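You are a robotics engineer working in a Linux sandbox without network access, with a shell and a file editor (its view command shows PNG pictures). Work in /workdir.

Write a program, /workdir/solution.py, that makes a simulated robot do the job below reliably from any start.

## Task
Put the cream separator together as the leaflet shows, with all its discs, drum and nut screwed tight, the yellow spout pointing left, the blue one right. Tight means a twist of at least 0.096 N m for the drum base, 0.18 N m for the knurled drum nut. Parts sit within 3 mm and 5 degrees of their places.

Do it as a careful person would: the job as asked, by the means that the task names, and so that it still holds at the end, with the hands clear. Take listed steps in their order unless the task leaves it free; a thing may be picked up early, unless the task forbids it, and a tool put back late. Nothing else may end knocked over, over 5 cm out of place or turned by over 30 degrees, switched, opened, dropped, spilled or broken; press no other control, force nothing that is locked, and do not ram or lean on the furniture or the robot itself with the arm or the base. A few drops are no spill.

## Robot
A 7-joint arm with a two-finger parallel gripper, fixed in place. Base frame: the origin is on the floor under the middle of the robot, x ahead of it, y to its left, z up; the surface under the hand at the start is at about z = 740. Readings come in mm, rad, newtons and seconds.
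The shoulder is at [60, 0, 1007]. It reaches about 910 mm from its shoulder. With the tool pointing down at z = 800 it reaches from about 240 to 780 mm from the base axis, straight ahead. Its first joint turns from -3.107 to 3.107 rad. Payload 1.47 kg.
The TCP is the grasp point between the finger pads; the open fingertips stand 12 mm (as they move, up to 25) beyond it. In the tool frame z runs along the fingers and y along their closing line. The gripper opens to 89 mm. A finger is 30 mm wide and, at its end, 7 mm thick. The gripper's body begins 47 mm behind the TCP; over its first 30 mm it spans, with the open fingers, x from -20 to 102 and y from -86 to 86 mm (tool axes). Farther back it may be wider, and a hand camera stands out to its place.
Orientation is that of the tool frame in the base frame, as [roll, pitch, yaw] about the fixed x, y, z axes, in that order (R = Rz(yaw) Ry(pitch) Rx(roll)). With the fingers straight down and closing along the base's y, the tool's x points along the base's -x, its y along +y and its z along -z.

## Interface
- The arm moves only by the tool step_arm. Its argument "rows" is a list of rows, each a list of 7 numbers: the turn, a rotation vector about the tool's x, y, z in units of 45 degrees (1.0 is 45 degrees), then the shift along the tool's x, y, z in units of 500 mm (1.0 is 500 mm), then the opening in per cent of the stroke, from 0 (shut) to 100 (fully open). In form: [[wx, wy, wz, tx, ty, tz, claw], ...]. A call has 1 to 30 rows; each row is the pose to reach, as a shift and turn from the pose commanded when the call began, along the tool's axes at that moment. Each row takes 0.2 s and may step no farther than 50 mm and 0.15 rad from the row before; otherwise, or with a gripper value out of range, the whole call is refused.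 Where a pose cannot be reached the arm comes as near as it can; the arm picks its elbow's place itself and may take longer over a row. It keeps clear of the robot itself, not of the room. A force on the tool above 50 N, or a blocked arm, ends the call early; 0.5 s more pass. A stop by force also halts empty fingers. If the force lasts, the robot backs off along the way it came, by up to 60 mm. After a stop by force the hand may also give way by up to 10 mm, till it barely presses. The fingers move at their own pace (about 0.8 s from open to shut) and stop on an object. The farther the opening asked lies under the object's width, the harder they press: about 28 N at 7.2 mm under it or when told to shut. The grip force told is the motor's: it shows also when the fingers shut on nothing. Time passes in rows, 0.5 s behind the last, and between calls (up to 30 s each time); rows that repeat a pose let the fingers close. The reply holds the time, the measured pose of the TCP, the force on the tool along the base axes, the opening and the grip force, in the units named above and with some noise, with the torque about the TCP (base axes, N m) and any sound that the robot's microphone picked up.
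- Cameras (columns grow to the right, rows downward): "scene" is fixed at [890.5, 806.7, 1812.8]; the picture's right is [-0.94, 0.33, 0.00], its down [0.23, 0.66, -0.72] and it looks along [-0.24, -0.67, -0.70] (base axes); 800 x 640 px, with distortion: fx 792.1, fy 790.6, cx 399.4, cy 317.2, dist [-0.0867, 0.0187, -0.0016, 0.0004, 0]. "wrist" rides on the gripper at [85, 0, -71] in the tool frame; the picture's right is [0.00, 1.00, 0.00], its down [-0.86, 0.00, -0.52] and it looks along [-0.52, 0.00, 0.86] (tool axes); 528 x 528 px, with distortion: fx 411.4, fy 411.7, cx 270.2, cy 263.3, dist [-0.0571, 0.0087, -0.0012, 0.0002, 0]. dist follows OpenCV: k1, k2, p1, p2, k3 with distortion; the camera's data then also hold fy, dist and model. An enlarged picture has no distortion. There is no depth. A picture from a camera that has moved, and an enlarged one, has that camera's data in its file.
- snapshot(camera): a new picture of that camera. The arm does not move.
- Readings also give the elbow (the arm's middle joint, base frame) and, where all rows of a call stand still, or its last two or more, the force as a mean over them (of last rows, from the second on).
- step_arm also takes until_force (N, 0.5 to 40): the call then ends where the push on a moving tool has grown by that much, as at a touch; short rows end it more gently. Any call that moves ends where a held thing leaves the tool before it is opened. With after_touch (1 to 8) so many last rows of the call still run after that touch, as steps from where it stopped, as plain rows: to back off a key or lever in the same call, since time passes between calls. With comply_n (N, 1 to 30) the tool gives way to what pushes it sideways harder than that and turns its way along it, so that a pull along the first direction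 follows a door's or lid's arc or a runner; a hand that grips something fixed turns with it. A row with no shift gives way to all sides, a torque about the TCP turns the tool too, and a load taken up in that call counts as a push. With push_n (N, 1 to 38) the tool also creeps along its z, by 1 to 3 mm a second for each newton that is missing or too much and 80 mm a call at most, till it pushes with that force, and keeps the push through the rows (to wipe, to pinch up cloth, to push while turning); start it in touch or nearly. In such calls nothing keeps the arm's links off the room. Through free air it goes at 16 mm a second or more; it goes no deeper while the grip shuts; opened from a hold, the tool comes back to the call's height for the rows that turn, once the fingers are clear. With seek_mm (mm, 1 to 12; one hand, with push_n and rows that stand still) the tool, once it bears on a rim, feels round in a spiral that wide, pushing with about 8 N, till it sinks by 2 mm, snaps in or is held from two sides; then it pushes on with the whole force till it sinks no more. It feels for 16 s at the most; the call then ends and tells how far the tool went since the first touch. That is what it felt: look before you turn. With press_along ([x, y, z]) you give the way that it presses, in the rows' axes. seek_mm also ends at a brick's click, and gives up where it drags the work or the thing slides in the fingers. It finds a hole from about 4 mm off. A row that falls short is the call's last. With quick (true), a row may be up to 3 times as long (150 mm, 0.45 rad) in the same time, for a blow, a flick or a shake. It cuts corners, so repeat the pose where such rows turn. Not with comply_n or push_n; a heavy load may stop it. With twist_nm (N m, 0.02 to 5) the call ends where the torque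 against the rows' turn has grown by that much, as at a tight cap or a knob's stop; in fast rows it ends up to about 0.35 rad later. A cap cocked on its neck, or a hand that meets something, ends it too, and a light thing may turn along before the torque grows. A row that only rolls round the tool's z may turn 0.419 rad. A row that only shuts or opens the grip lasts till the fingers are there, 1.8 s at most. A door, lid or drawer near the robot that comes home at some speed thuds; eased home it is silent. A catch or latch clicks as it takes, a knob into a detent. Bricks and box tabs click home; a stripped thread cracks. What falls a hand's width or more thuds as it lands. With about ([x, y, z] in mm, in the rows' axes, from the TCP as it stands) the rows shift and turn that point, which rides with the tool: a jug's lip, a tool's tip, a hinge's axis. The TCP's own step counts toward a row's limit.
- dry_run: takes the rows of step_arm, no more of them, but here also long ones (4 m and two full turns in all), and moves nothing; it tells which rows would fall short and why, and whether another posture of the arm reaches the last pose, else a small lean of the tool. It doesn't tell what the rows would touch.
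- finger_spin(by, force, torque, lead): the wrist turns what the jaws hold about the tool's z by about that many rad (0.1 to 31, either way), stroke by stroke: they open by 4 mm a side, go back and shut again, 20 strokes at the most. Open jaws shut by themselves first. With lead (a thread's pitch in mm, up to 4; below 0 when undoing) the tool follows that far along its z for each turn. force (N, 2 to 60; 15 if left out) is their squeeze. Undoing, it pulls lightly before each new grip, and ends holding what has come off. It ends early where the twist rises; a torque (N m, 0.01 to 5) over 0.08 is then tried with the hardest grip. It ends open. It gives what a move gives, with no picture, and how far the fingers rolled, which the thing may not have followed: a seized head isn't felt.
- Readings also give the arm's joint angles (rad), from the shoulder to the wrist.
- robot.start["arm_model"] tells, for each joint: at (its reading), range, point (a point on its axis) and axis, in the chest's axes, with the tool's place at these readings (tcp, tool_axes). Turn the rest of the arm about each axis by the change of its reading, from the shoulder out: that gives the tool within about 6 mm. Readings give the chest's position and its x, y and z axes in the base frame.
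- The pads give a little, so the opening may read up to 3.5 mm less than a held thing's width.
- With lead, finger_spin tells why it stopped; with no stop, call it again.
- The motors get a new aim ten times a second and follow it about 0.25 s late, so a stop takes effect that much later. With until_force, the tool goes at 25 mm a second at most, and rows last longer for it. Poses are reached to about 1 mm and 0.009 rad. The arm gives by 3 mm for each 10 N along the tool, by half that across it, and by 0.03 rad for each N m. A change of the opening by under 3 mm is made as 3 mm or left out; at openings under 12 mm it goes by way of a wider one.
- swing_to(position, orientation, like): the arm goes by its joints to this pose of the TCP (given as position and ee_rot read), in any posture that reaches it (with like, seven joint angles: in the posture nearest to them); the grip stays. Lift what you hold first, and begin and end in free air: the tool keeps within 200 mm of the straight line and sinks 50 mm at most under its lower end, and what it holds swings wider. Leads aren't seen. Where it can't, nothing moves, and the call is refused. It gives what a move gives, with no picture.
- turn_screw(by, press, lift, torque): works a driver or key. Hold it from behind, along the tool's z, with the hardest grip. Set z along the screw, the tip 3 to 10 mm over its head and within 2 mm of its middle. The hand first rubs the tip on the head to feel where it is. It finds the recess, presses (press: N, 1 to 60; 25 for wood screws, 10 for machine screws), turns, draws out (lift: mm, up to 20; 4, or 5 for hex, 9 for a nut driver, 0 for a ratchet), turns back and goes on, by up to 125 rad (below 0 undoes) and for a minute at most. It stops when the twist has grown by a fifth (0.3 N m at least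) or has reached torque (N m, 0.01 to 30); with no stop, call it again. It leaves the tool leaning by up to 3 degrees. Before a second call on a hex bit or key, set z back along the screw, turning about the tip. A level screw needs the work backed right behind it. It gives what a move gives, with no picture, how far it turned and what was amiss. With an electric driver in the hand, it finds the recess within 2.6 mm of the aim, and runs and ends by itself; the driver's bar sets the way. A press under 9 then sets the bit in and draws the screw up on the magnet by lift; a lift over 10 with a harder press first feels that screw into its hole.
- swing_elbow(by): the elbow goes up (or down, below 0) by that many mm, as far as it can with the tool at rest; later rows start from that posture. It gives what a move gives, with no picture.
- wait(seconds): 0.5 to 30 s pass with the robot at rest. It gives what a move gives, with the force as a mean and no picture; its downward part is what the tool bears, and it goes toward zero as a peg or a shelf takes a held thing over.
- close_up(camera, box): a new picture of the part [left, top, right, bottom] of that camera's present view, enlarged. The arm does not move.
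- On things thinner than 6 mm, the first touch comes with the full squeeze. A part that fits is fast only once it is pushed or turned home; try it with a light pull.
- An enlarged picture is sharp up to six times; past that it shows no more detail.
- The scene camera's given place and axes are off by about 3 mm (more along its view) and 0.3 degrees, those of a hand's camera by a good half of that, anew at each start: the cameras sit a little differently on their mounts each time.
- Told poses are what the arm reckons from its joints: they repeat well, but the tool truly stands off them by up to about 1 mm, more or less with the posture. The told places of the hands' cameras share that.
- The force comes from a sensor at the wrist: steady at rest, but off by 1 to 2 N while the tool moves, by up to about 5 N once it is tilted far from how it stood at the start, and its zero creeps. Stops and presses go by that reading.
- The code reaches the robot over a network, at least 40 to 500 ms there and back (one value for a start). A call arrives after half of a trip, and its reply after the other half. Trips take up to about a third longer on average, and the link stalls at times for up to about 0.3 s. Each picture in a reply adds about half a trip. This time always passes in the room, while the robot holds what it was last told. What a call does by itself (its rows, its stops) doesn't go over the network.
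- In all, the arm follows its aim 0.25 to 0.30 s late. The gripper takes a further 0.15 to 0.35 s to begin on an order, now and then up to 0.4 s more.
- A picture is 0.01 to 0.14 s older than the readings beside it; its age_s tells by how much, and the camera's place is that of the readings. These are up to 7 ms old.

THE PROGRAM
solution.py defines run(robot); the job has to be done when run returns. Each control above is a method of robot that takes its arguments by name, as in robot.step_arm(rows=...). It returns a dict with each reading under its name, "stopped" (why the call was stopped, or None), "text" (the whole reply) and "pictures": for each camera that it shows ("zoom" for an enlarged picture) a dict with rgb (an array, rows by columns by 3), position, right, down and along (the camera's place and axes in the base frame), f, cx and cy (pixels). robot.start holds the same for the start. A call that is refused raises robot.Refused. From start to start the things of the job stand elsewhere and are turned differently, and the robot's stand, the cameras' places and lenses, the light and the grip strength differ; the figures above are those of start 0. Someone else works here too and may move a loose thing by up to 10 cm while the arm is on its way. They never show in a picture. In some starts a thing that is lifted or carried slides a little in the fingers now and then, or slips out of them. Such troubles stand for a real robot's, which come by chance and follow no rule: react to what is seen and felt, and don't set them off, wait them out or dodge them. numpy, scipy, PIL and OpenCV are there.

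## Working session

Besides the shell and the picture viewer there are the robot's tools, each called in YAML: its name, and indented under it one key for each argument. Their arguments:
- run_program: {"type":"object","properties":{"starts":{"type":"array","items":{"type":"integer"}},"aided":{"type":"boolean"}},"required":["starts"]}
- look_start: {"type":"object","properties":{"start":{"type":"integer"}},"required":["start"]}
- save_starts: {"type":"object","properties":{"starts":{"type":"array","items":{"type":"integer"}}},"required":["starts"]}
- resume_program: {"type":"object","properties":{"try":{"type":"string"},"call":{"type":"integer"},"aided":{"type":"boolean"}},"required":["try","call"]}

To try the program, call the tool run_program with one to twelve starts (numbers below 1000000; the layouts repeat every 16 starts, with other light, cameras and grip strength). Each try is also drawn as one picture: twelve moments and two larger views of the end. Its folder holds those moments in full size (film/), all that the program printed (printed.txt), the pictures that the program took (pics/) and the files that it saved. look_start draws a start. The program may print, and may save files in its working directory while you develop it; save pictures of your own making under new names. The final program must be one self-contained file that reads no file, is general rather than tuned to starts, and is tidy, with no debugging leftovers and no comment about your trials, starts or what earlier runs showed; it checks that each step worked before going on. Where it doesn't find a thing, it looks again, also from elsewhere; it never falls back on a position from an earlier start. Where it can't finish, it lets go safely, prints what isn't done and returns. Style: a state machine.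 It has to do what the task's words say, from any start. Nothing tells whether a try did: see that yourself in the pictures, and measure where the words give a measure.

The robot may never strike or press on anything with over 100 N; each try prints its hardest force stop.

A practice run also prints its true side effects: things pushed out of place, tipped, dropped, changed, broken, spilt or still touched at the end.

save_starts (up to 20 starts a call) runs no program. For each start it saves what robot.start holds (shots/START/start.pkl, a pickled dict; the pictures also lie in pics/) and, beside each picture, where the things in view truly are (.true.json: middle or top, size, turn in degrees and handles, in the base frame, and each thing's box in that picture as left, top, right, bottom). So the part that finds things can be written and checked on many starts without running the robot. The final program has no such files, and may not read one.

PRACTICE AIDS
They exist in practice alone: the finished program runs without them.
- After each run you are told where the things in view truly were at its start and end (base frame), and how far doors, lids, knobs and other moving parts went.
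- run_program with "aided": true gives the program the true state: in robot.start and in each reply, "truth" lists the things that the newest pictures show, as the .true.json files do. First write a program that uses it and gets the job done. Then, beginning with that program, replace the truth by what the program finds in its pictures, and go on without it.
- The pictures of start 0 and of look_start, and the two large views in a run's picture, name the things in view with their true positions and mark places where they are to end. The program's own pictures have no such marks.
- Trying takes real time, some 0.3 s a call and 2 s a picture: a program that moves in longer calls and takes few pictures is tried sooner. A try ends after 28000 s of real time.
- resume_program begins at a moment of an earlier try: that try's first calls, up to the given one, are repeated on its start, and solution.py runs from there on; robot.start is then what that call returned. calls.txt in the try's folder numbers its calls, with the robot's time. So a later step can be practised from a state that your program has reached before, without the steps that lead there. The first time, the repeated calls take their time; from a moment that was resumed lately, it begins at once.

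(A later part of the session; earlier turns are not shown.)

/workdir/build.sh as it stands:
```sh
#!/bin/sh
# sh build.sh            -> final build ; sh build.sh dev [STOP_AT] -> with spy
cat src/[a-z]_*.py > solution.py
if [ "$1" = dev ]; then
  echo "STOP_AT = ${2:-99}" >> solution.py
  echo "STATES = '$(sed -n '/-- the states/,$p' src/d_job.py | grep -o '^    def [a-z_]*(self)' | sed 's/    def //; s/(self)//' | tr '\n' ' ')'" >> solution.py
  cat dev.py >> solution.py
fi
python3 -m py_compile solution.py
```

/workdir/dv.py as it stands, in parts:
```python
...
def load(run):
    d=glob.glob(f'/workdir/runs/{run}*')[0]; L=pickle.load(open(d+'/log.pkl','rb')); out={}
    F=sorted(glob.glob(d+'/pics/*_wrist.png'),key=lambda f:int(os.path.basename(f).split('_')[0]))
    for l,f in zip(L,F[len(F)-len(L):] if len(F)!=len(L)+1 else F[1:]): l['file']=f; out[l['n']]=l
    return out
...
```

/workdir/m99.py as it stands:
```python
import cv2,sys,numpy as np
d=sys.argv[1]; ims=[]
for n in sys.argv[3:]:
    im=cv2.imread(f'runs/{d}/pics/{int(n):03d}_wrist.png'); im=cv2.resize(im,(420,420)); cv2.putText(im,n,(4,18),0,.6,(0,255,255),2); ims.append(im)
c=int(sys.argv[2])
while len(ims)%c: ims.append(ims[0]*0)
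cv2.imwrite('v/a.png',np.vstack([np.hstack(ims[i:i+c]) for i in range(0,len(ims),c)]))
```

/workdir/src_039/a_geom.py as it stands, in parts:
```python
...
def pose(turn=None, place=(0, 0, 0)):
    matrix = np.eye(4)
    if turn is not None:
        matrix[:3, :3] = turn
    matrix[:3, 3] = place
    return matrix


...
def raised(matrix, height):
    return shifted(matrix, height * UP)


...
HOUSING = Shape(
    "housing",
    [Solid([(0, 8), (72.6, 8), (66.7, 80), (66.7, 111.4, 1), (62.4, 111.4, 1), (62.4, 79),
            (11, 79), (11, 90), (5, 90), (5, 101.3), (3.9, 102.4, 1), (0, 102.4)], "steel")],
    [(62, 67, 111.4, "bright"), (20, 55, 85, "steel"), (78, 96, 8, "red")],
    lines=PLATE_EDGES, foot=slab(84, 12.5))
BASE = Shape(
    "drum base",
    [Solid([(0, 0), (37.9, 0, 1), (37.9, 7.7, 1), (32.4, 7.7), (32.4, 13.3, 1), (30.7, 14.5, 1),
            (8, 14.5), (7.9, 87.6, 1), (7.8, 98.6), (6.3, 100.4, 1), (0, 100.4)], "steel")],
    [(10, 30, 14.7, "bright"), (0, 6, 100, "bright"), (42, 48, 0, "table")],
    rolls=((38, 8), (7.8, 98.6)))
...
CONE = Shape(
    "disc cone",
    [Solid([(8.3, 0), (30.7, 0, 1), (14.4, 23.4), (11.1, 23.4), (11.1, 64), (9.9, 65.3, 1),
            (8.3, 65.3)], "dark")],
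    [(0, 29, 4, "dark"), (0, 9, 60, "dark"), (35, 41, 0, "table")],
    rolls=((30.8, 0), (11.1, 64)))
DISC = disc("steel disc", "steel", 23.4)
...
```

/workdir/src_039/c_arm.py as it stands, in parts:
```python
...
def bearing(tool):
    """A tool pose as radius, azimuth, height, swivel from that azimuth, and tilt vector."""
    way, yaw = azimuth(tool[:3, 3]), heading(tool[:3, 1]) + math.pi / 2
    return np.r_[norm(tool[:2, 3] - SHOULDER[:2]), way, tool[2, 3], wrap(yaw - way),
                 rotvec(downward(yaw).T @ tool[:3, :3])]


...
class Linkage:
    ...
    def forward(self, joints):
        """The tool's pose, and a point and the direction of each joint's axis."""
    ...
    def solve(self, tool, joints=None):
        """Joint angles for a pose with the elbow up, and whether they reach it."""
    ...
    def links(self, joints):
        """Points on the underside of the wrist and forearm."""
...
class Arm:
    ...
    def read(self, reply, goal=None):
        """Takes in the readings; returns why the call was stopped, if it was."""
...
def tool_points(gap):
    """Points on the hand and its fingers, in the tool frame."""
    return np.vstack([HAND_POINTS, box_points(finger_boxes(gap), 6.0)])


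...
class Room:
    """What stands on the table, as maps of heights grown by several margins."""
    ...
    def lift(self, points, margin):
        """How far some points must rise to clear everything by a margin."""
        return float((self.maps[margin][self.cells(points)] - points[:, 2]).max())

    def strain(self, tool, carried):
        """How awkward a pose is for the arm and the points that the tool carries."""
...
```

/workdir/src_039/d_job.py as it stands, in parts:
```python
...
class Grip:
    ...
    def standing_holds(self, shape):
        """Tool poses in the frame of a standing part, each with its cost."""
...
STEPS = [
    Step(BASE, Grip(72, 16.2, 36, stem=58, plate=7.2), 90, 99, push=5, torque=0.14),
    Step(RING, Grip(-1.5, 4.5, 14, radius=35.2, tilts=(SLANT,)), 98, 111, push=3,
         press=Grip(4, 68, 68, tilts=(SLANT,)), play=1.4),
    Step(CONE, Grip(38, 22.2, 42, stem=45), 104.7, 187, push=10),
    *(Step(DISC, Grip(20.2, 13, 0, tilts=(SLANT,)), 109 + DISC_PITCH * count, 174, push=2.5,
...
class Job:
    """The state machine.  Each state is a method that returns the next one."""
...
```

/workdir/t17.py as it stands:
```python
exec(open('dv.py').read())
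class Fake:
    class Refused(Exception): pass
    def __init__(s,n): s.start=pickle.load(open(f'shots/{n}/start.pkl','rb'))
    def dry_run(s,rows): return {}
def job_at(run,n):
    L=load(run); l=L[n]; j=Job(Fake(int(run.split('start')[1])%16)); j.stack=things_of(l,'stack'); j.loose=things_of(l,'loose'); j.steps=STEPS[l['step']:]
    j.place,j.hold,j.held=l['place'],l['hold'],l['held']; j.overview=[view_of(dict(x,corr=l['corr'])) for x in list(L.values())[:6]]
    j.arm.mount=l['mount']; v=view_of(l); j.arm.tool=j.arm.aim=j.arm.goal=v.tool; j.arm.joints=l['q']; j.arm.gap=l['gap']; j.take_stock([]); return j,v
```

View /workdir/runs/040_start118/film.png

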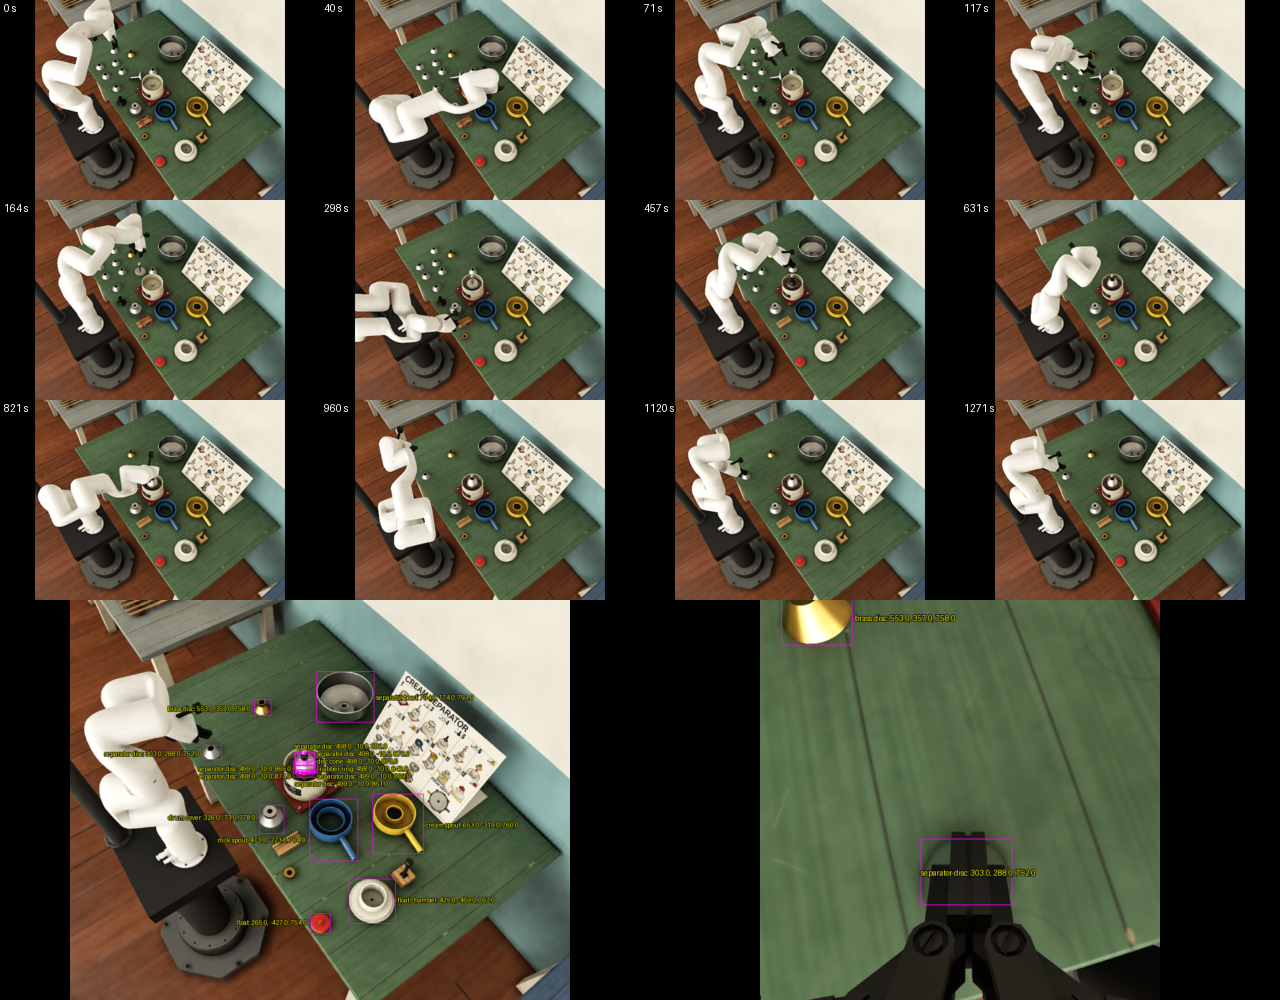

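```bash
cd /workdir && ls runs/040_start118/pics | grep wrist.png | tail -14 | tr '\n' ' '; tail -32 runs/040_start118/calls.txt | tr '\n' ';'; rm -f v/a.png; python3 m99.py 040_start118 3 $(ls runs/040_start118/pics | grep wrist.png | tail -6 | cut -d_ -f1); cat runs/040_start118/pics/$(ls runs/040_start118/pics | grep wrist.json | tail -1); cat dv.py | head -60; cat dev.py
```

```text
768_wrist.png 772_wrist.png 779_wrist.png 783_wrist.png 788_wrist.png 792_wrist.png 798_wrist.png 802_wrist.png 807_wrist.png 811_wrist.png 821_wrist.png 825_wrist.png 830_wrist.png 834_wrist.png 748 1221.6 s dry_run;749 1225.9 s step_arm;750 1227.2 s wait;751 1227.5 s snapshot;752 1228.1 s dry_run;753 1231.1 s step_arm;754 1232.4 s wait;755 1232.6 s snapshot;756 1234.2 s step_arm;757 1236.1 s step_arm;758 1236.5 s dry_run;759 1240.7 s step_arm;760 1242.9 s swing_to;761 1243.3 s dry_run;762 1247.9 s step_arm;763 1249.1 s wait;764 1249.4 s snapshot;765 1249.8 s dry_run;766 1252.0 s step_arm;767 1253.3 s wait;768 1253.5 s snapshot;769 1254.5 s dry_run;770 1254.9 s dry_run;771 1260.8 s step_arm;772 1262.0 s wait;773 1262.3 s snapshot;774 1263.0 s dry_run;775 1266.0 s step_arm;776 1267.2 s wait;777 1267.5 s snapshot;778 1269.0 s step_arm;779 1271.0 s step_arm;{"position": [306.2, 286.3, 913.1], "right": [-0.2583, -0.966, -0.0006], "down": [-0.9378, 0.2509, -0.2402], "along": [0.2323, -0.0615, -0.9707], "f": 411.4, "cx": 270.2, "cy": 263.3, "fy": 411.7, "dist": [-0.0571, 0.0087, -0.0012, 0.0002, 0], "model": "radial", "age_s": 0.13}import pickle,glob,os,sys,time
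for f in sorted(glob.glob('/workdir/src/[a-z]_*.py')): exec(compile(open(f).read(),f,'exec'))
np.set_printoptions(precision=2,suppress=True,linewidth=170)
MOUNT=pose(np.c_[[0,1,0],[-0.856,0,-0.517],[-0.517,0,0.856]],[85,0,-70.5])
def mount_of(l): return inverse(pose(l['R'],l['p']))@camera_pose(l['pic'])
def draw(view,things,others=(),scale=1,base=None):
    im=view.image[:,:,::-1].astype('u1') if base is None else base
    im=cv2.resize(im,None,fx=scale,fy=scale,interpolation=cv2.INTER_CUBIC)
    for sh,pl in things:
        _,px,n,_=view.outline(sh,pl,others)
        if len(px)==0: continue
        o,s=view.edge_offsets(px,n,2.0)
        for p,a,b in zip(px,o,s):
            cv2.circle(im,tuple((((p+.5)*scale-.5)*8).astype(int)),8,(0,255,0) if b*ramp(abs(a),1.8,.9)>.4 else (255,0,255),-1,cv2.LINE_AA,3)
    return im
def tile(ims,cols,path='v/a.png'):
    h=max(i.shape[0] for i in ims); w=max(i.shape[1] for i in ims); out=np.zeros((h*((len(ims)+cols-1)//cols),w*cols,3),'u1')
    for k,i in enumerate(ims): out[k//cols*h:k//cols*h+i.shape[0],k%cols*w:k%cols*w+i.shape[1]]=i
    cv2.imwrite(path,out)
NAMES={'rubber ring':RING,'disc cone':CONE,'separator disc':DISC,'brass disc':BRASS,'drum cover':COVER,'milk spout':BLUE,'cream spout':YELLOW,'float chamber':CHAMBER,'float':FLOAT,'separator bowl':BOWL,'milk tap':TAP,'drum base':BASE,'knurled drum nut':NUT}
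def true_xy(t):
    c=np.array(t['centre'][:2],float)
    if 'spout' in t['name']: c-=40*level(np.radians(t['yaw']))[:2]
    return c
import json
from PIL import Image
SH={s.name:s for s in [HOUSING,*NAMES.values()]}
def load(run):
    d=glob.glob(f'/workdir/runs/{run}*')[0]; L=pickle.load(open(d+'/log.pkl','rb')); out={}
    F=sorted(glob.glob(d+'/pics/*_wrist.png'),key=lambda f:int(os.path.basename(f).split('_')[0]))
    for l,f in zip(L,F[len(F)-len(L):] if len(F)!=len(L)+1 else F[1:]): l['file']=f; out[l['n']]=l
    return out
def view_of(l):
    f=l['file']
    return View(dict(l['pic'],rgb=np.array(Image.open(f).convert('RGB'))),l.get('tool',camera_pose(l['pic'])@inverse(l['mount'])),l['mount'],l['corr'],l['gap'])
def things_of(l,key): return [(SH[n],p) for n,p in l[key]]
def part_of(l,v):
    st=STEPS[min(l['step'],18)]
    if l['state']=='check': return st.shape,l['stack'][0][1]@pose(rot((st.yaw or 0)*UP),st.seat*UP)
    return st.shape,(v.tool@inverse(l['hold']) if l['held'] else l['place'])


# ---- DEV SPY
import pickle, time, functools
np.set_printoptions(precision=1, suppress=True, linewidth=200)
_out = open('out.txt', 'w'); _log = []; _S = dict(clock=0, n=0, truth=None, job=None)
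_TN = {'rubber ring':'rubber ring','disc cone':'disc cone','steel disc':'separator disc','brass disc':'brass disc','drum cover':'drum cover','blue spout':'milk spout','yellow spout':'cream spout','float chamber':'float chamber','float':'float','bowl':'separator bowl','milk tap':'milk tap','drum base':'drum base','drum nut':'knurled drum nut'}
def say(*a): print('%5.0f' % _S['clock'], *a, file=_out, flush=True)
class _Spy:
    def __init__(s, r): s.r = r; s.start = r.start; s.Refused = r.Refused
    def __getattr__(s, name):
        f = getattr(s.r, name)
        def g(**kw):
            _S['n'] += 1
            r = f(**kw)
            _S['clock'] = r.get('clock', _S['clock'])
            if name == 'snapshot':
                _S['truth'] = r.get('truth'); _S['pic'] = r['pictures'].get('wrist')
            if name == 'dry_run' and r.get('would fall short'): say('   dry', r['would fall short'][:110])
            if name == 'finger_spin': say('   spin', r['position'], r.get('fingers rolled'), r['stopped'], r['finger_gap'])
            if name == 'swing_to': say('   swing', r['joint angles'])
            if 'sound' in r.get('text', ''): say('   SOUND', [l for l in r['text'].split('\n') if 'sound' in l])
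            if name == 'step_arm' and any('out of reach' in k for k in r): say('   OUT OF REACH', r['joint angles'])
            if 'contact_force' in r: _S['F'] = np.array(r['contact_force'])
            return r
        return g
def _wrap(cls, name, after):
    f = getattr(cls, name)
    @functools.wraps(f)
    def g(self, *a, **k):
        r = f(self, *a, **k); after(self, r, a, k); return r
    setattr(cls, name, g)
def _looked(arm, view, a, k):
    j = _S['job']; view.number = _S['n']
    _log.append(dict(n=_S['n'], pic={x: y for x, y in _S['pic'].items() if x != 'rgb'}, gap=arm.gap, tool=arm.tool, mount=arm.mount, corr=arm.correction, state=_S.get('state'), step=len(STEPS) - len(j.steps), place=j.place, hold=j.hold, held=j.held, truth=_S['truth'], q=arm.joints,
                     stack=[(s.name, p) for s, p in j.stack], loose=[(s.name, p) for s, p in j.loose]))
    pickle.dump(_log, open('log.pkl', 'wb'))
_wrap(Arm, 'look', _looked)
def _lowered(arm, touched, a, k):
    j = _S['job']
    z = (arm.tool @ inverse(j.hold))[2, 3] - j.housing[2, 3] if j.hold is not None else arm.tool[2, 3]
    say('   lower', 'TOUCH' if touched else 'free', 'z %.1f' % z, 'F', _S['F'])
_wrap(Arm, 'lower', _lowered)
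_res = open('res.txt', 'w')
def _stepped(arm, r, a, k):
    m = a[0][-1]; print(_S['n'], len(a[0]), list(k), np.round(arm.tool[:3, 3] - m[:3, 3], 2).tolist(), np.round(1000 * rotvec(arm.tool[:3, :3] @ m[:3, :3].T)).tolist(), file=_res, flush=True)
_wrap(Arm, 'step', _stepped)
_wrap(Arm, 'grip', lambda arm, r, a, k: say('   grip', a, arm.gap))
_wrap(Job, 'stack_shift', lambda j, r, a, k: say('   stack shift', r))
def _planned(j, hold, a, k):
    b = bearing(j.place @ hold); say('   plan r %.0f swivel %.2f tilt %.2f' % (b[0], b[3], b[5]))
_wrap(Job, 'plan', _planned)
_wrap(Job, 'take_stock', lambda j, r, a, k: say('   stock', len(j.loose), 'of', len(j.steps)))
_refine = refine
def refine(views, shape, place, loose, others=()):
    fit = _refine(views, shape, place, loose, others)
    if _S.get('state') in ('search', 'survey') or (_S.get('state') == 'calibrate' and shape is not HOUSING): return fit
    j = _S['job']; t = ''
    ref = place
    if _S['state'] == 'check': ref = j.seat()
    elif j.held and shape is j.step.shape: ref = views[0].tool @ inverse(j.hold)
    elif shape is j.step.shape and j.place is not None: ref = j.place
    T = [x for x in _S['truth'] or [] if x['name'] == _TN.get(shape.name)]
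    if T and not shape.keyed:
        c = apply(fit.place, shape.top / 2 * UP); x = min(T, key=lambda x: norm(np.array(x['centre']) - c)); t = 'true %s tilt %s' % (np.array(x['centre']) - c, x['tilt'])
    say('   fit #%d %s%s s%.2f v%.2f d%s lean %.1f rot %.1f' % (views[0].number, shape.name.split()[-1], '*' * (len(views) - 1), fit.support, fit.shown, fit.place[:3, 3] - ref[:3, 3], math.degrees(lean(fit.place)), math.degrees(norm(rotvec(fit.place[:3, :3] @ ref[:3, :3].T)))), t)
    return fit
_calibrate = calibrate
def calibrate(fits, h):
    c, p = _calibrate(fits, h); say('   calib rim %.1f' % h, c[:3, 3], rotvec(c[:3, :3]) * 1000, 'housing', p[:3, 3], 'yaw %.1f' % math.degrees(heading(p[:3, 0]))); return c, p
def _state(name):
    f = getattr(Job, name)
    @functools.wraps(f)
    def g(self):
        _S['state'] = name
        if name == 'choose' and len(STEPS) - len(self.steps) >= STOP_AT: return None
        say(name.upper(), self.step.shape.name, '#%d' % _S['n'], 'q', self.arm.joints if name in ('choose', 'recover') else '')
        try: return f(self)
        except Exception as e:
            say('!!', type(e).__name__, e); raise
    setattr(Job, name, g)
for _n in STATES.split(): _state(_n)
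def run(robot):
    j = _S['job'] = Job(_Spy(robot)); j.run(); say('END')
if 'RESUME' in globals():
    def run(robot):
        r, n, state, until = RESUME; spy = _Spy(robot); now = robot.start
        spy.start = pickle.load(open('/workdir/shots/%s/start.pkl' % r.split('start')[1], 'rb'))
        j = _S['job'] = Job(spy); spy.start = now; _S['n'] = n
        L = pickle.load(open('/workdir/runs/%s/log.pkl' % r, 'rb')); l = min((x for x in L if x['n'] >= n), key=lambda x: x['n'])
        SH = {s.shape.name: s.shape for s in STEPS}; SH['housing'] = HOUSING
        j.stack = [(SH[a], p) for a, p in l['stack']]; j.loose = [(SH[a], p) for a, p in l['loose']]; j.steps = STEPS[l['step']:]
        j.place, j.hold, j.held = l['place'], l['hold'], l['held']; j.arm.correction = l['corr']
        from PIL import Image; import glob, os
        F = sorted(glob.glob('/workdir/runs/%s/pics/*_wrist.png' % r), key=lambda f: int(os.path.basename(f).split('_')[0])); F = F[len(F) - len(L):]
        j.overview = [View(dict(x['pic'], rgb=np.array(Image.open(f).convert('RGB'))), x['tool'], x['mount'], l['corr'], x['gap']) for x, f in zip(L[:6], F)]
        j.take_stock([]); j.arm.read(spy.wait(seconds=0.5)); j.arm.opening = 0.0 if j.held else j.arm.gap
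        global STOP_AT; STOP_AT = until
        j.survey = getattr(j, state); j.run(); say('END')
```

View /workdir/v/a.png

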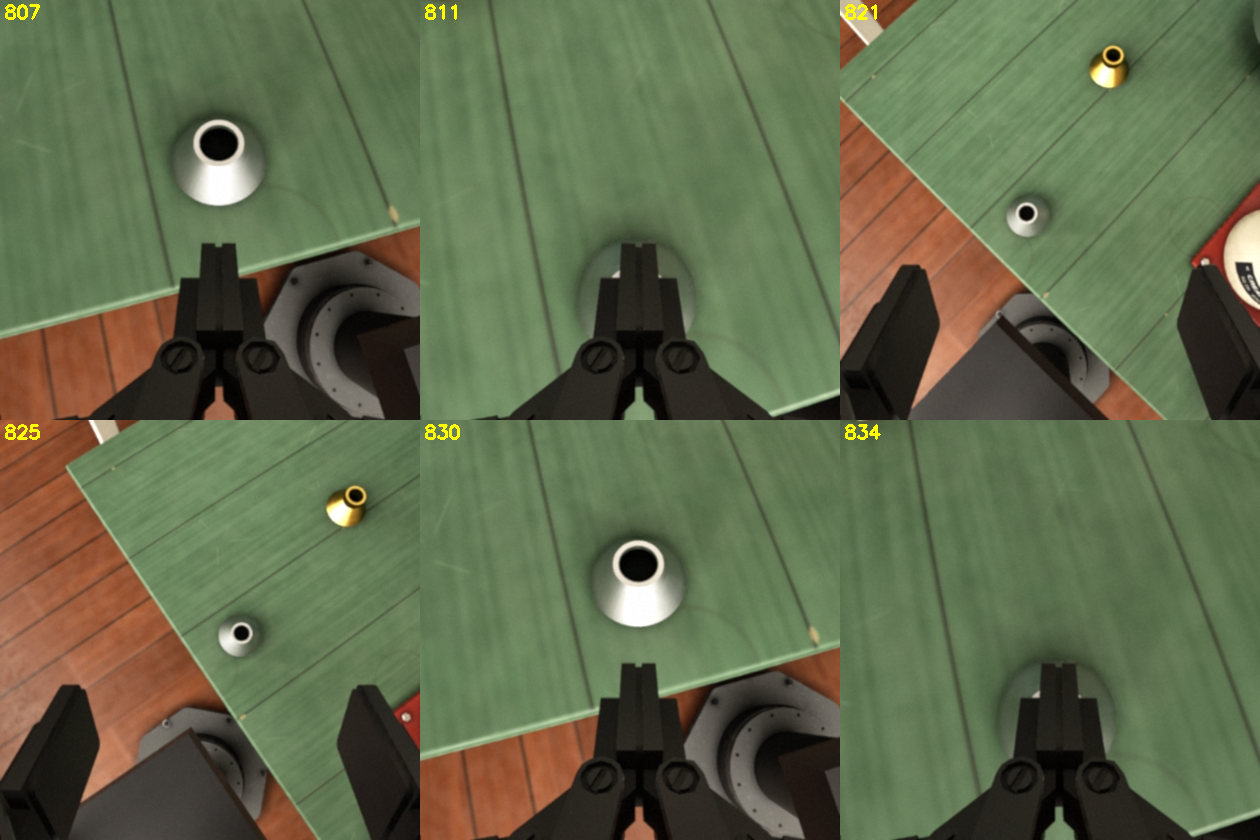

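```bash
cd /workdir && cat > shut.py <<'E'
# pictures of plain runs with camera low and fingers near shut: list camera z
import json,glob,sys,os,numpy as np
def seq(run):
    F=sorted(glob.glob(f'runs/{run}/pics/*_wrist.json'),key=lambda f:int(os.path.basename(f).split('_')[0]))
    return [(int(os.path.basename(f).split('_')[0]),json.load(open(f))) for f in F]
if __name__=='__main__':
  for run in sys.argv[1:]:
    S=seq(run); out=[]
    for (n,a),(m,b) in zip(S,S[1:]):
        if a['position'][2]<960 and b['position'][2]>1150: out.append((n,m))
    print(run,out)
E
python3 shut.py 039_start96 040_start108 040_start109 040_start115 040_start118
```

```text
039_start96 [(100, 109), (256, 262), (353, 362), (821, 825)]
040_start108 [(100, 108), (462, 468), (762, 766)]
040_start109 [(99, 108), (288, 294), (773, 777)]
040_start115 [(101, 110), (139, 147), (431, 438), (759, 765), (855, 859)]
040_start118 [(101, 109), (361, 371), (422, 431), (481, 491), (543, 553), (566, 572), (586, 592), (605, 612), (625, 634), (648, 654), (667, 673), (686, 693), (706, 712), (730, 736), (749, 755), (772, 779), (792, 798), (811, 821)]
```

```bash
cd /workdir && python3 - <<'E'
import cv2,numpy as np
from shut import seq
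ims=[]
for run,n in (('039_start96',353),('040_start108',462)):
    S=[k for k,_ in seq(run)]; i=S.index(n)
    for k in S[i-3:i+2]:
        im=cv2.imread(f'runs/{run}/pics/{k:03d}_wrist.png'); im=cv2.resize(im,(360,360)); cv2.putText(im,f'{run[4:]} {k}',(4,18),0,.6,(0,255,255),2); ims.append(im)
cv2.imwrite('v/a.png',np.vstack([np.hstack(ims[i:i+5]) for i in range(0,len(ims),5)]))
E
```

```text
(no output)
```

View /workdir/v/a.png

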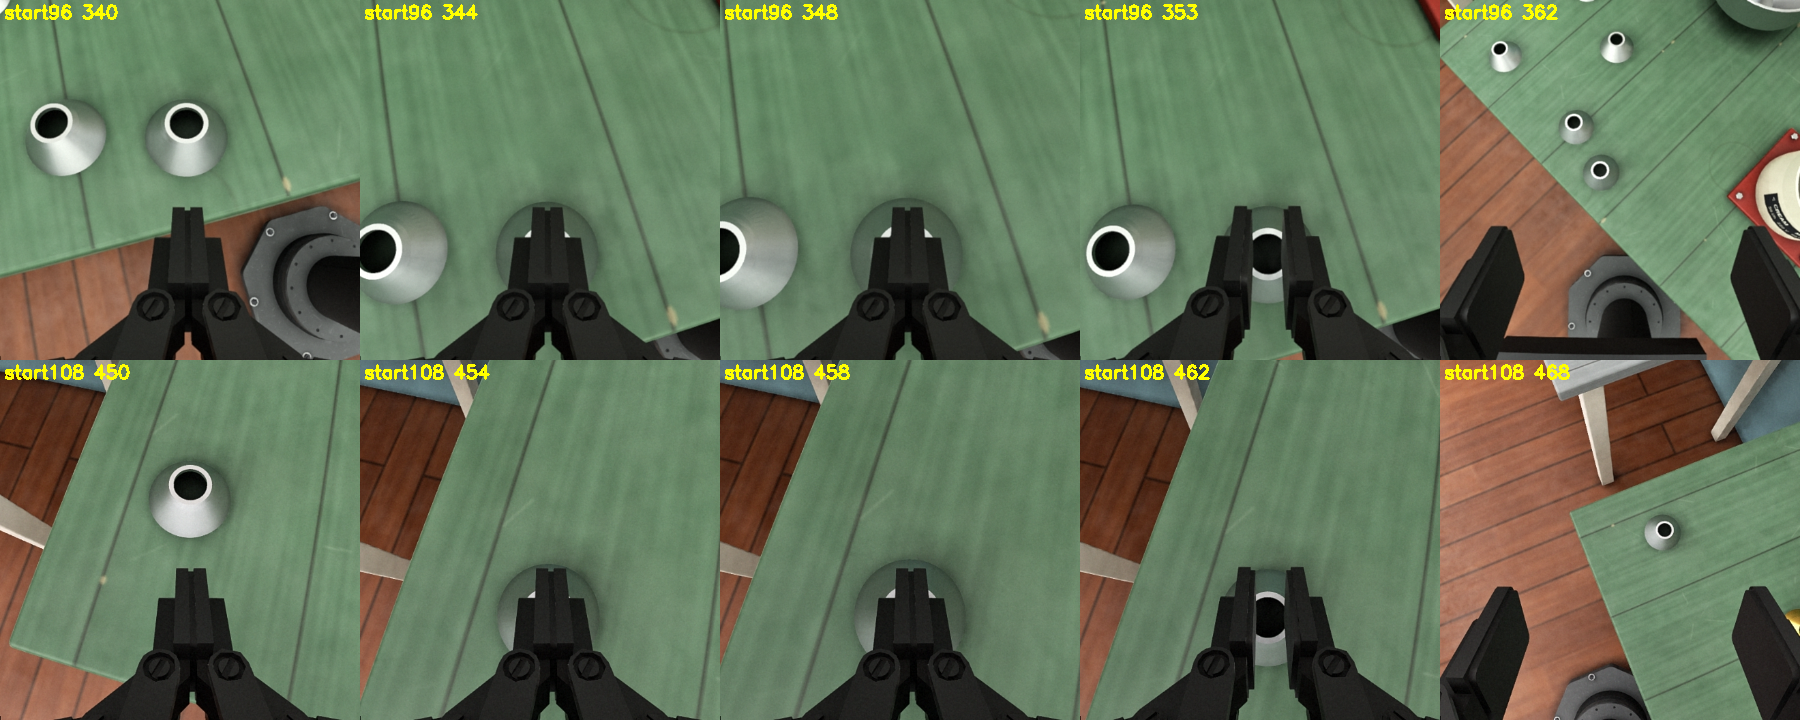

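```bash
cd /workdir && cat t54.py; python3 - <<'E'
import cv2,numpy as np
a=cv2.imread('runs/040_start110/film.png')[600:1000,70:570]
from shut import seq
S=[k for k,_ in seq('040_start110')]
ims=[a]+[cv2.resize(cv2.imread(f'runs/040_start110/pics/{k:03d}_wrist.png'),(400,400)) for k in S[-2:]]
cv2.imwrite('v/a.png',np.hstack(ims))
E
grep -n -B1 -A1 "swing_to" runs/040_start109/calls.txt | tr '\n' ';'; python3 - <<'E'
from shut import seq
print([(n,[round(x) for x in a['position']]) for n,a in seq('040_start109') if 270<n<480])
E
```

```text
# planner trial: the present part at random places within 10 cm
exec(open('t17.py').read())
rng=np.random.default_rng(int(sys.argv[1])); GAP=float(sys.argv[2])
for run in sys.argv[3:]:
    L=load(run); seen=set(); out=[]; t0=time.time(); n_ok=0
    first=min(n for n,l in L.items() if l['state']=='approach')
    j,v=job_at(run,first); j.origin=None; base=j.place
    j.loose=[(BASE,base)]+j.loose
    while j.steps:
        sh=j.step.shape
        opts=sorted([t for t in j.loose if t[0] is sh],key=lambda t:apart(t[1],j.housing))
        if not opts: out.append(sh.name+' missing'); j.stack.append((sh,j.seat())); j.steps.pop(0); continue
        thing=opts[0]; j.loose=[t for t in j.loose if t is not thing]
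        room=j.room(); others=np.vstack([apply(p,s.cloud)[::7] for s,p in j.others])[:,:2]
        from scipy.spatial import cKDTree; tree=cKDTree(others)
        for rep in range(1 if sh is DISC else 2):
            for k in range(200):
                p=shifted(turned(thing[1],rng.uniform(-.5,.5)*UP,thing[1][:3,3]),rng.uniform(50,100)*level(rng.uniform(0,6.28)))
                if lean(p)<1: p=pose(rot(heading(p[:3,0])*UP),[*p[:2,3],j.housing[2,3]+(2.1 if sh is TAP else 0)])
                pts=apply(p,sh.cloud[::7]); gap=tree.query(pts[:,:2])[0].min()
                if gap>GAP and j.bare(apply(p,sh.hull[::5]))>0.6 and all(apart(p,q)>s.radius for s,q in j.others): break
            else: continue
            j.place=p; j.arm.opening=j.step.grip.opening; j.arm.tool=j.arm.aim=j.lookout(400,azimuth(j.housing[:3,3]))
            try: h=j.plan(); n_ok+=1
            except Setback: out.append('%s r%.0f gap%.0f at%s'%(sh.name,bearing(p)[0],gap,p[:2,3].round())); pickle.dump((run,len(j.steps),p,[(s.name,q) for s,q in j.loose]),open('/tmp/fail_%s_%d_%d.pkl'%(run,len(j.steps),rep),'wb'))
        j.stack.append((sh,j.seat())); j.steps.pop(0)
    print(run,'ok',n_ok,'%.0f s'%(time.time()-t0),out,flush=True)
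1:1 3.6 s swing_to;2-2 3.9 s dry_run;--;268-268 496.8 s step_arm;269:269 499.1 s swing_to;270-270 499.3 s dry_run;--;307-307 552.9 s step_arm;308:308 553.9 s swing_to;309-309 554.2 s dry_run;[(278, [601, 72, 1027]), (284, [345, 278, 936]), (288, [418, 235, 913]), (294, [328, 219, 1210]), (298, [366, 162, 1210]), (311, [406, 228, 1210]), (315, [354, 292, 1210]), (321, [514, 287, 934]), (325, [490, 370, 913]), (329, [490, 369, 897]), (333, [490, 369, 928]), (337, [500, -9, 1100]), (352, [632, -11, 1027]), (357, [588, 201, 935]), (361, [606, 284, 913]), (366, [606, 284, 898]), (370, [606, 284, 928]), (374, [500, -9, 1102]), (384, [602, 72, 1026]), (390, [464, 234, 935]), (394, [440, 314, 912]), (398, [440, 314, 898]), (402, [440, 315, 928]), (406, [499, -9, 1100]), (417, [601, 72, 1027]), (422, [360, 280, 934]), (426, [318, 351, 913]), (430, [317, 351, 898]), (435, [317, 351, 928]), (439, [500, -8, 1101]), (449, [602, 72, 1028]), (454, [393, 454, 935]), (459, [477, 454, 912]), (463, [477, 453, 898]), (467, [476, 453, 928]), (471, [499, -13, 1102])]
```

View /workdir/v/a.png

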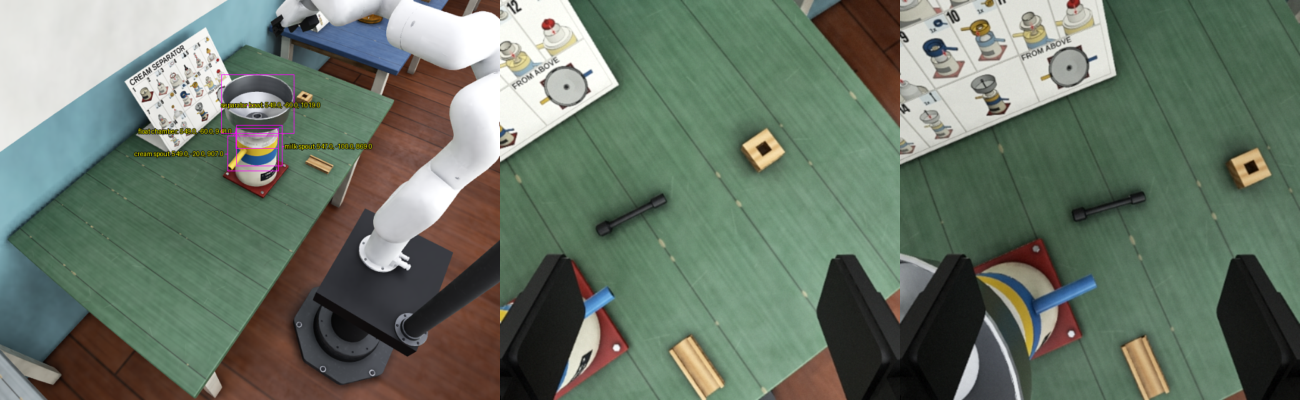

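```bash
cd /workdir && sed -n 266,315p runs/040_start109/calls.txt | tr '\n' ';'; echo; cat t17.py; cat resume.sh; ls runs/040_start109/film; ls shots | tr '\n' ' '
```

```text
266 492.4 s step_arm;267 492.7 s dry_run;268 496.8 s step_arm;269 499.1 s swing_to;270 499.3 s dry_run;271 503.6 s step_arm;272 504.8 s wait;273 505.0 s snapshot;274 505.3 s dry_run;275 507.4 s step_arm;276 508.5 s wait;277 508.7 s snapshot;278 509.9 s dry_run;279 510.2 s dry_run;280 514.7 s step_arm;281 515.8 s wait;282 516.0 s snapshot;283 516.4 s dry_run;284 519.3 s step_arm;285 520.5 s wait;286 520.7 s snapshot;287 521.9 s step_arm;288 523.4 s step_arm;289 524.6 s wait;290 524.8 s snapshot;291 526.7 s step_arm;292 528.8 s step_arm;293 530.0 s wait;294 530.2 s snapshot;295 530.6 s dry_run;296 536.0 s step_arm;297 537.1 s wait;298 537.3 s snapshot;299 538.5 s step_arm;300 539.6 s step_arm;301 541.1 s step_arm;302 542.2 s step_arm;303 544.6 s step_arm;304 546.3 s step_arm;305 548.2 s step_arm;306 548.4 s dry_run;307 552.9 s step_arm;308 553.9 s swing_to;309 554.2 s dry_run;310 557.5 s step_arm;311 558.7 s wait;312 558.9 s snapshot;313 559.5 s dry_run;314 559.8 s dry_run;315 565.3 s step_arm;
exec(open('dv.py').read())
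class Fake:
    class Refused(Exception): pass
    def __init__(s,n): s.start=pickle.load(open(f'shots/{n}/start.pkl','rb'))
    def dry_run(s,rows): return {}
def job_at(run,n):
    L=load(run); l=L[n]; j=Job(Fake(int(run.split('start')[1])%16)); j.stack=things_of(l,'stack'); j.loose=things_of(l,'loose'); j.steps=STEPS[l['step']:]
    j.place,j.hold,j.held=l['place'],l['hold'],l['held']; j.overview=[view_of(dict(x,corr=l['corr'])) for x in list(L.values())[:6]]
    j.arm.mount=l['mount']; v=view_of(l); j.arm.tool=j.arm.aim=j.arm.goal=v.tool; j.arm.joints=l['q']; j.arm.gap=l['gap']; j.take_stock([]); return j,v
#!/bin/sh
# sh resume.sh RUN CALL STATE STOP_AT
sh build.sh dev; sed -i "s/^STOP_AT = .*/STOP_AT = 99; RESUME = ('$1', $2, '$3', $4)/" solution.py
00_0s.png
01_38s.png
02_75s.png
03_118s.png
04_172s.png
05_315s.png
06_441s.png
07_604s.png
08_832s.png
09_1047s.png
10_1226s.png
11_1392s.png
0 1 10 11 12 13 14 15 2 20 24 3 30 4 5 6 7 8 9 
```

```bash
cd /workdir && sed -n 244,272p runs/040_start109/calls.txt | tr '\n' ';'; cp solution.py solution_040.py; cat > solution.py <<'E'
import numpy as np
def run(robot):
    s=robot.start
    print({k:v for k,v in s.items() if k in ('position','ee_rot','joint angles','elbow','stopped','contact_force')})
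    robot.snapshot(camera='scene')
E
```

```text
244 457.6 s dry_run;245 463.3 s step_arm;246 464.5 s wait;247 464.6 s snapshot;248 465.0 s dry_run;249 467.9 s step_arm;250 469.1 s wait;251 469.3 s snapshot;252 470.7 s step_arm;253 472.6 s step_arm;254 472.8 s dry_run;255 477.1 s step_arm;256 478.3 s wait;257 478.5 s snapshot;258 478.8 s dry_run;259 480.9 s step_arm;260 482.0 s wait;261 482.2 s snapshot;262 483.4 s dry_run;263 483.7 s dry_run;264 489.3 s step_arm;265 490.6 s step_arm;266 492.4 s step_arm;267 492.7 s dry_run;268 496.8 s step_arm;269 499.1 s swing_to;270 499.3 s dry_run;271 503.6 s step_arm;272 504.8 s wait;
```

resume_program:
  try: "040_start109"
  call: 264

```text
start 109: the program ran to its end; ended at 490 s after 1 calls; force stops 0; side effects: none; picture: runs/041_start109/film.png
truly, at the start (base frame, mm): rubber ring middle [292.0, -167.0, 747.0], turned -95.0 degrees; disc cone middle [528.0, 115.0, 773.0], turned -76.0 degrees; separator disc middle [312.0, 161.0, 752.0], turned -30.0 degrees; separator disc middle [319.0, 349.0, 752.0], turned -173.0 degrees; separator disc middle [300.0, 487.0, 752.0], turned 43.0 degrees; separator disc middle [415.0, 237.0, 752.0], turned -61.0 degrees; separator disc middle [490.0, 366.0, 752.0], turned -1.0 degrees; separator disc middle [474.0, 454.0, 752.0], turned -105.0 degrees; separator disc middle [606.0, 281.0, 752.0], turned -9.0 degrees; brass disc middle [582.0, 431.0, 758.0], turned -128.0 degrees; drum cover middle [291.0, -63.0, 778.0], turned -90.0 degrees; milk spout middle [504.0, -255.0, 764.0], turned 75.0 degrees; cream spout middle [685.0, -188.0, 760.0], turned -90.0 degrees; float chamber middle [431.0, -477.0, 767.0], turned 99.0 degrees; float middle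 [280.0, -473.0, 754.0], turned -70.0 degrees; separator bowl middle [791.0, 266.0, 791.0], turned -163.0 degrees
truly, at the end (base frame, mm): rubber ring middle [499.0, -10.0, 840.0], turned 27.0 degrees; separator disc middle [498.0, -10.0, 861.0], turned -75.0 degrees; separator disc middle [319.0, 349.0, 752.0], turned -173.0 degrees; separator disc middle [300.0, 487.0, 752.0], turned 43.0 degrees; separator disc middle [441.0, 312.0, 752.0], turned -61.0 degrees; separator disc middle [490.0, 366.0, 752.0], turned -1.0 degrees; separator disc middle [474.0, 454.0, 752.0], turned -105.0 degrees; separator disc middle [606.0, 281.0, 752.0], turned -9.0 degrees; brass disc middle [582.0, 431.0, 758.0], turned -128.0 degrees; drum cover middle [291.0, -63.0, 778.0], turned -90.0 degrees; milk spout middle [504.0, -255.0, 764.0], turned 75.0 degrees; cream spout middle [685.0, -188.0, 760.0], turned -90.0 degrees; float chamber middle [431.0, -477.0, 767.0], turned 99.0 degrees; float middle [280.0, -473.0, 754.0], turned -70.0 degrees; separator bowl middle [791.0, 266.0, 791.0], turned -163.0 degrees; milk tap middle [548.0, -455.0, 805.0], turned -90.0 degrees
{'stopped': 'stopped in row 15: the arm was blocked (forearm on something outside); the commanded pose is now the measured one', 'position': [451.1, 223.2, 843.4], 'ee_rot': [3.135, -0.787, 1.793], 'contact_force': [-0.6, -0.9, -0.2], 'joint angles': [1.937, -1.244, -1.714, 2.351, -0.691, 0.726, -1.126], 'elbow': [209.1, -243.0, 1094.1]}
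```

```bash
cd /workdir && cp solution_040.py solution.py; ls runs/041_start109/pics runs/041_start109/film; python3 - <<'E'
import cv2,glob,numpy as np
f=sorted(glob.glob('runs/041_start109/pics/*scene.png'))[-1]
a=cv2.imread(f); cv2.imwrite('v/a.png',cv2.resize(a,None,fx=1.4,fy=1.4,interpolation=cv2.INTER_CUBIC))
E
```

```text
runs/041_start109/film:
00_0s.png
01_25s.png
02_43s.png
03_67s.png
04_100s.png
05_118s.png
06_151s.png
07_181s.png
08_297s.png
09_371s.png
10_441s.png
11_490s.png

runs/041_start109/pics:
304_scene.json
304_scene.png
```

View /workdir/v/a.png

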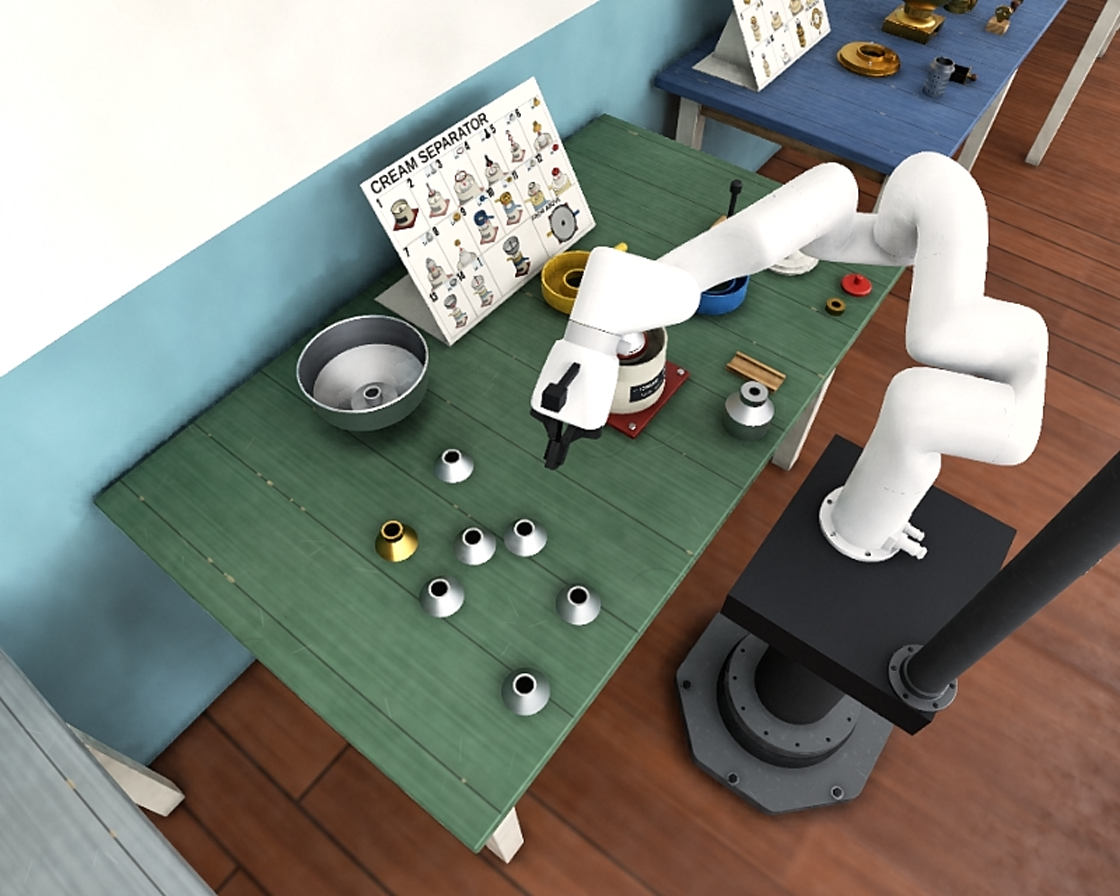

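```bash
cd /workdir && cat > t59.py <<'E'
exec(open('t17.py').read())
j=Job(Fake(13)); K=j.arm.linkage
q=np.array([1.937, -1.244, -1.714, 2.351, -0.691, 0.726, -1.126])
tool,pts,_=K.forward(q); print('tool',tool[:3,3],'bearing',bearing(tool)); print('actual elbow',pts[3],'wrist',pts[5],pts[6])
q2,ok=K.solve(tool); _,p2,_=K.forward(q2); print('model',q2,ok,'elbow',p2[3],'wrist',p2[5])
H=pose(None,[498.4,-10,740]); st=[(HOUSING,H),(BASE,raised(H,90)),(CONE,raised(H,104.7))]
room=Room(K,st)
for name,qq in (('actual',q),('model',q2)):
    print(name,[ (m,round(room.lift(K.links(qq),m))) if np.isfinite(room.lift(K.links(qq),m)) else (m,None) for m in (26,9,1)])
place=pose(None,[441,312,740]); g=STEPS[3].grip
for c,h in g.standing_holds(DISC):
    t=place@h; print('%.2f'%bearing(t)[3], '%.2f'%room.strain(t,tool_points(0)),end=' | ')
E
python3 t59.py; python3 - <<'E'
import sys; sys.path.insert(0,'/workdir')
import os; os.chdir('/workdir')
from shut import seq
print([(n,[round(x) for x in a['position']],a['along']) for n,a in seq('040_start109') if 280<n<300])
E
```

```text
tool [451.   222.95 843.63] bearing [450.1    0.52 843.63   1.27  -0.01   0.79  -0.  ]
actual elbow [ 208.71 -242.79 1094.08] wrist [425.91  14.54 994.14] [473.4  119.   949.28]
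model [ 0.21  0.2  -0.01  2.31  1.03  0.97 -2.35] True elbow [ 165.97   22.55 1284.4 ] wrist [ 426.45   76.63 1055.05]
actual [(26, 1), (9, -37), (1, -64)]
model [(26, -31), (9, -68), (1, -119)]
-0.70 0.98 | -0.43 2.22 | -0.17 inf | 0.10 inf | 0.37 2.68 | 0.63 1.12 | 0.90 0.96 | 1.16 0.95 | 1.42 0.96 | 1.69 0.99 | 1.95 1.22 | 2.21 1.80 | 2.47 2.53 | 2.72 3.41 | 2.98 inf | -3.04 inf | -2.79 inf | -2.53 2.74 | -2.27 1.97 | -2.01 1.36 | -1.75 0.99 | -1.49 0.97 | -1.22 0.95 | -0.96 0.96 | [(284, [345, 278, 936], [0.2078, -0.1154, -0.9714]), (288, [418, 235, 913], [0.207, -0.1169, -0.9713]), (294, [328, 219, 1210], [0.1039, 0.0869, -0.9908]), (298, [366, 162, 1210], [0.1202, 0.0623, -0.9908])]
```

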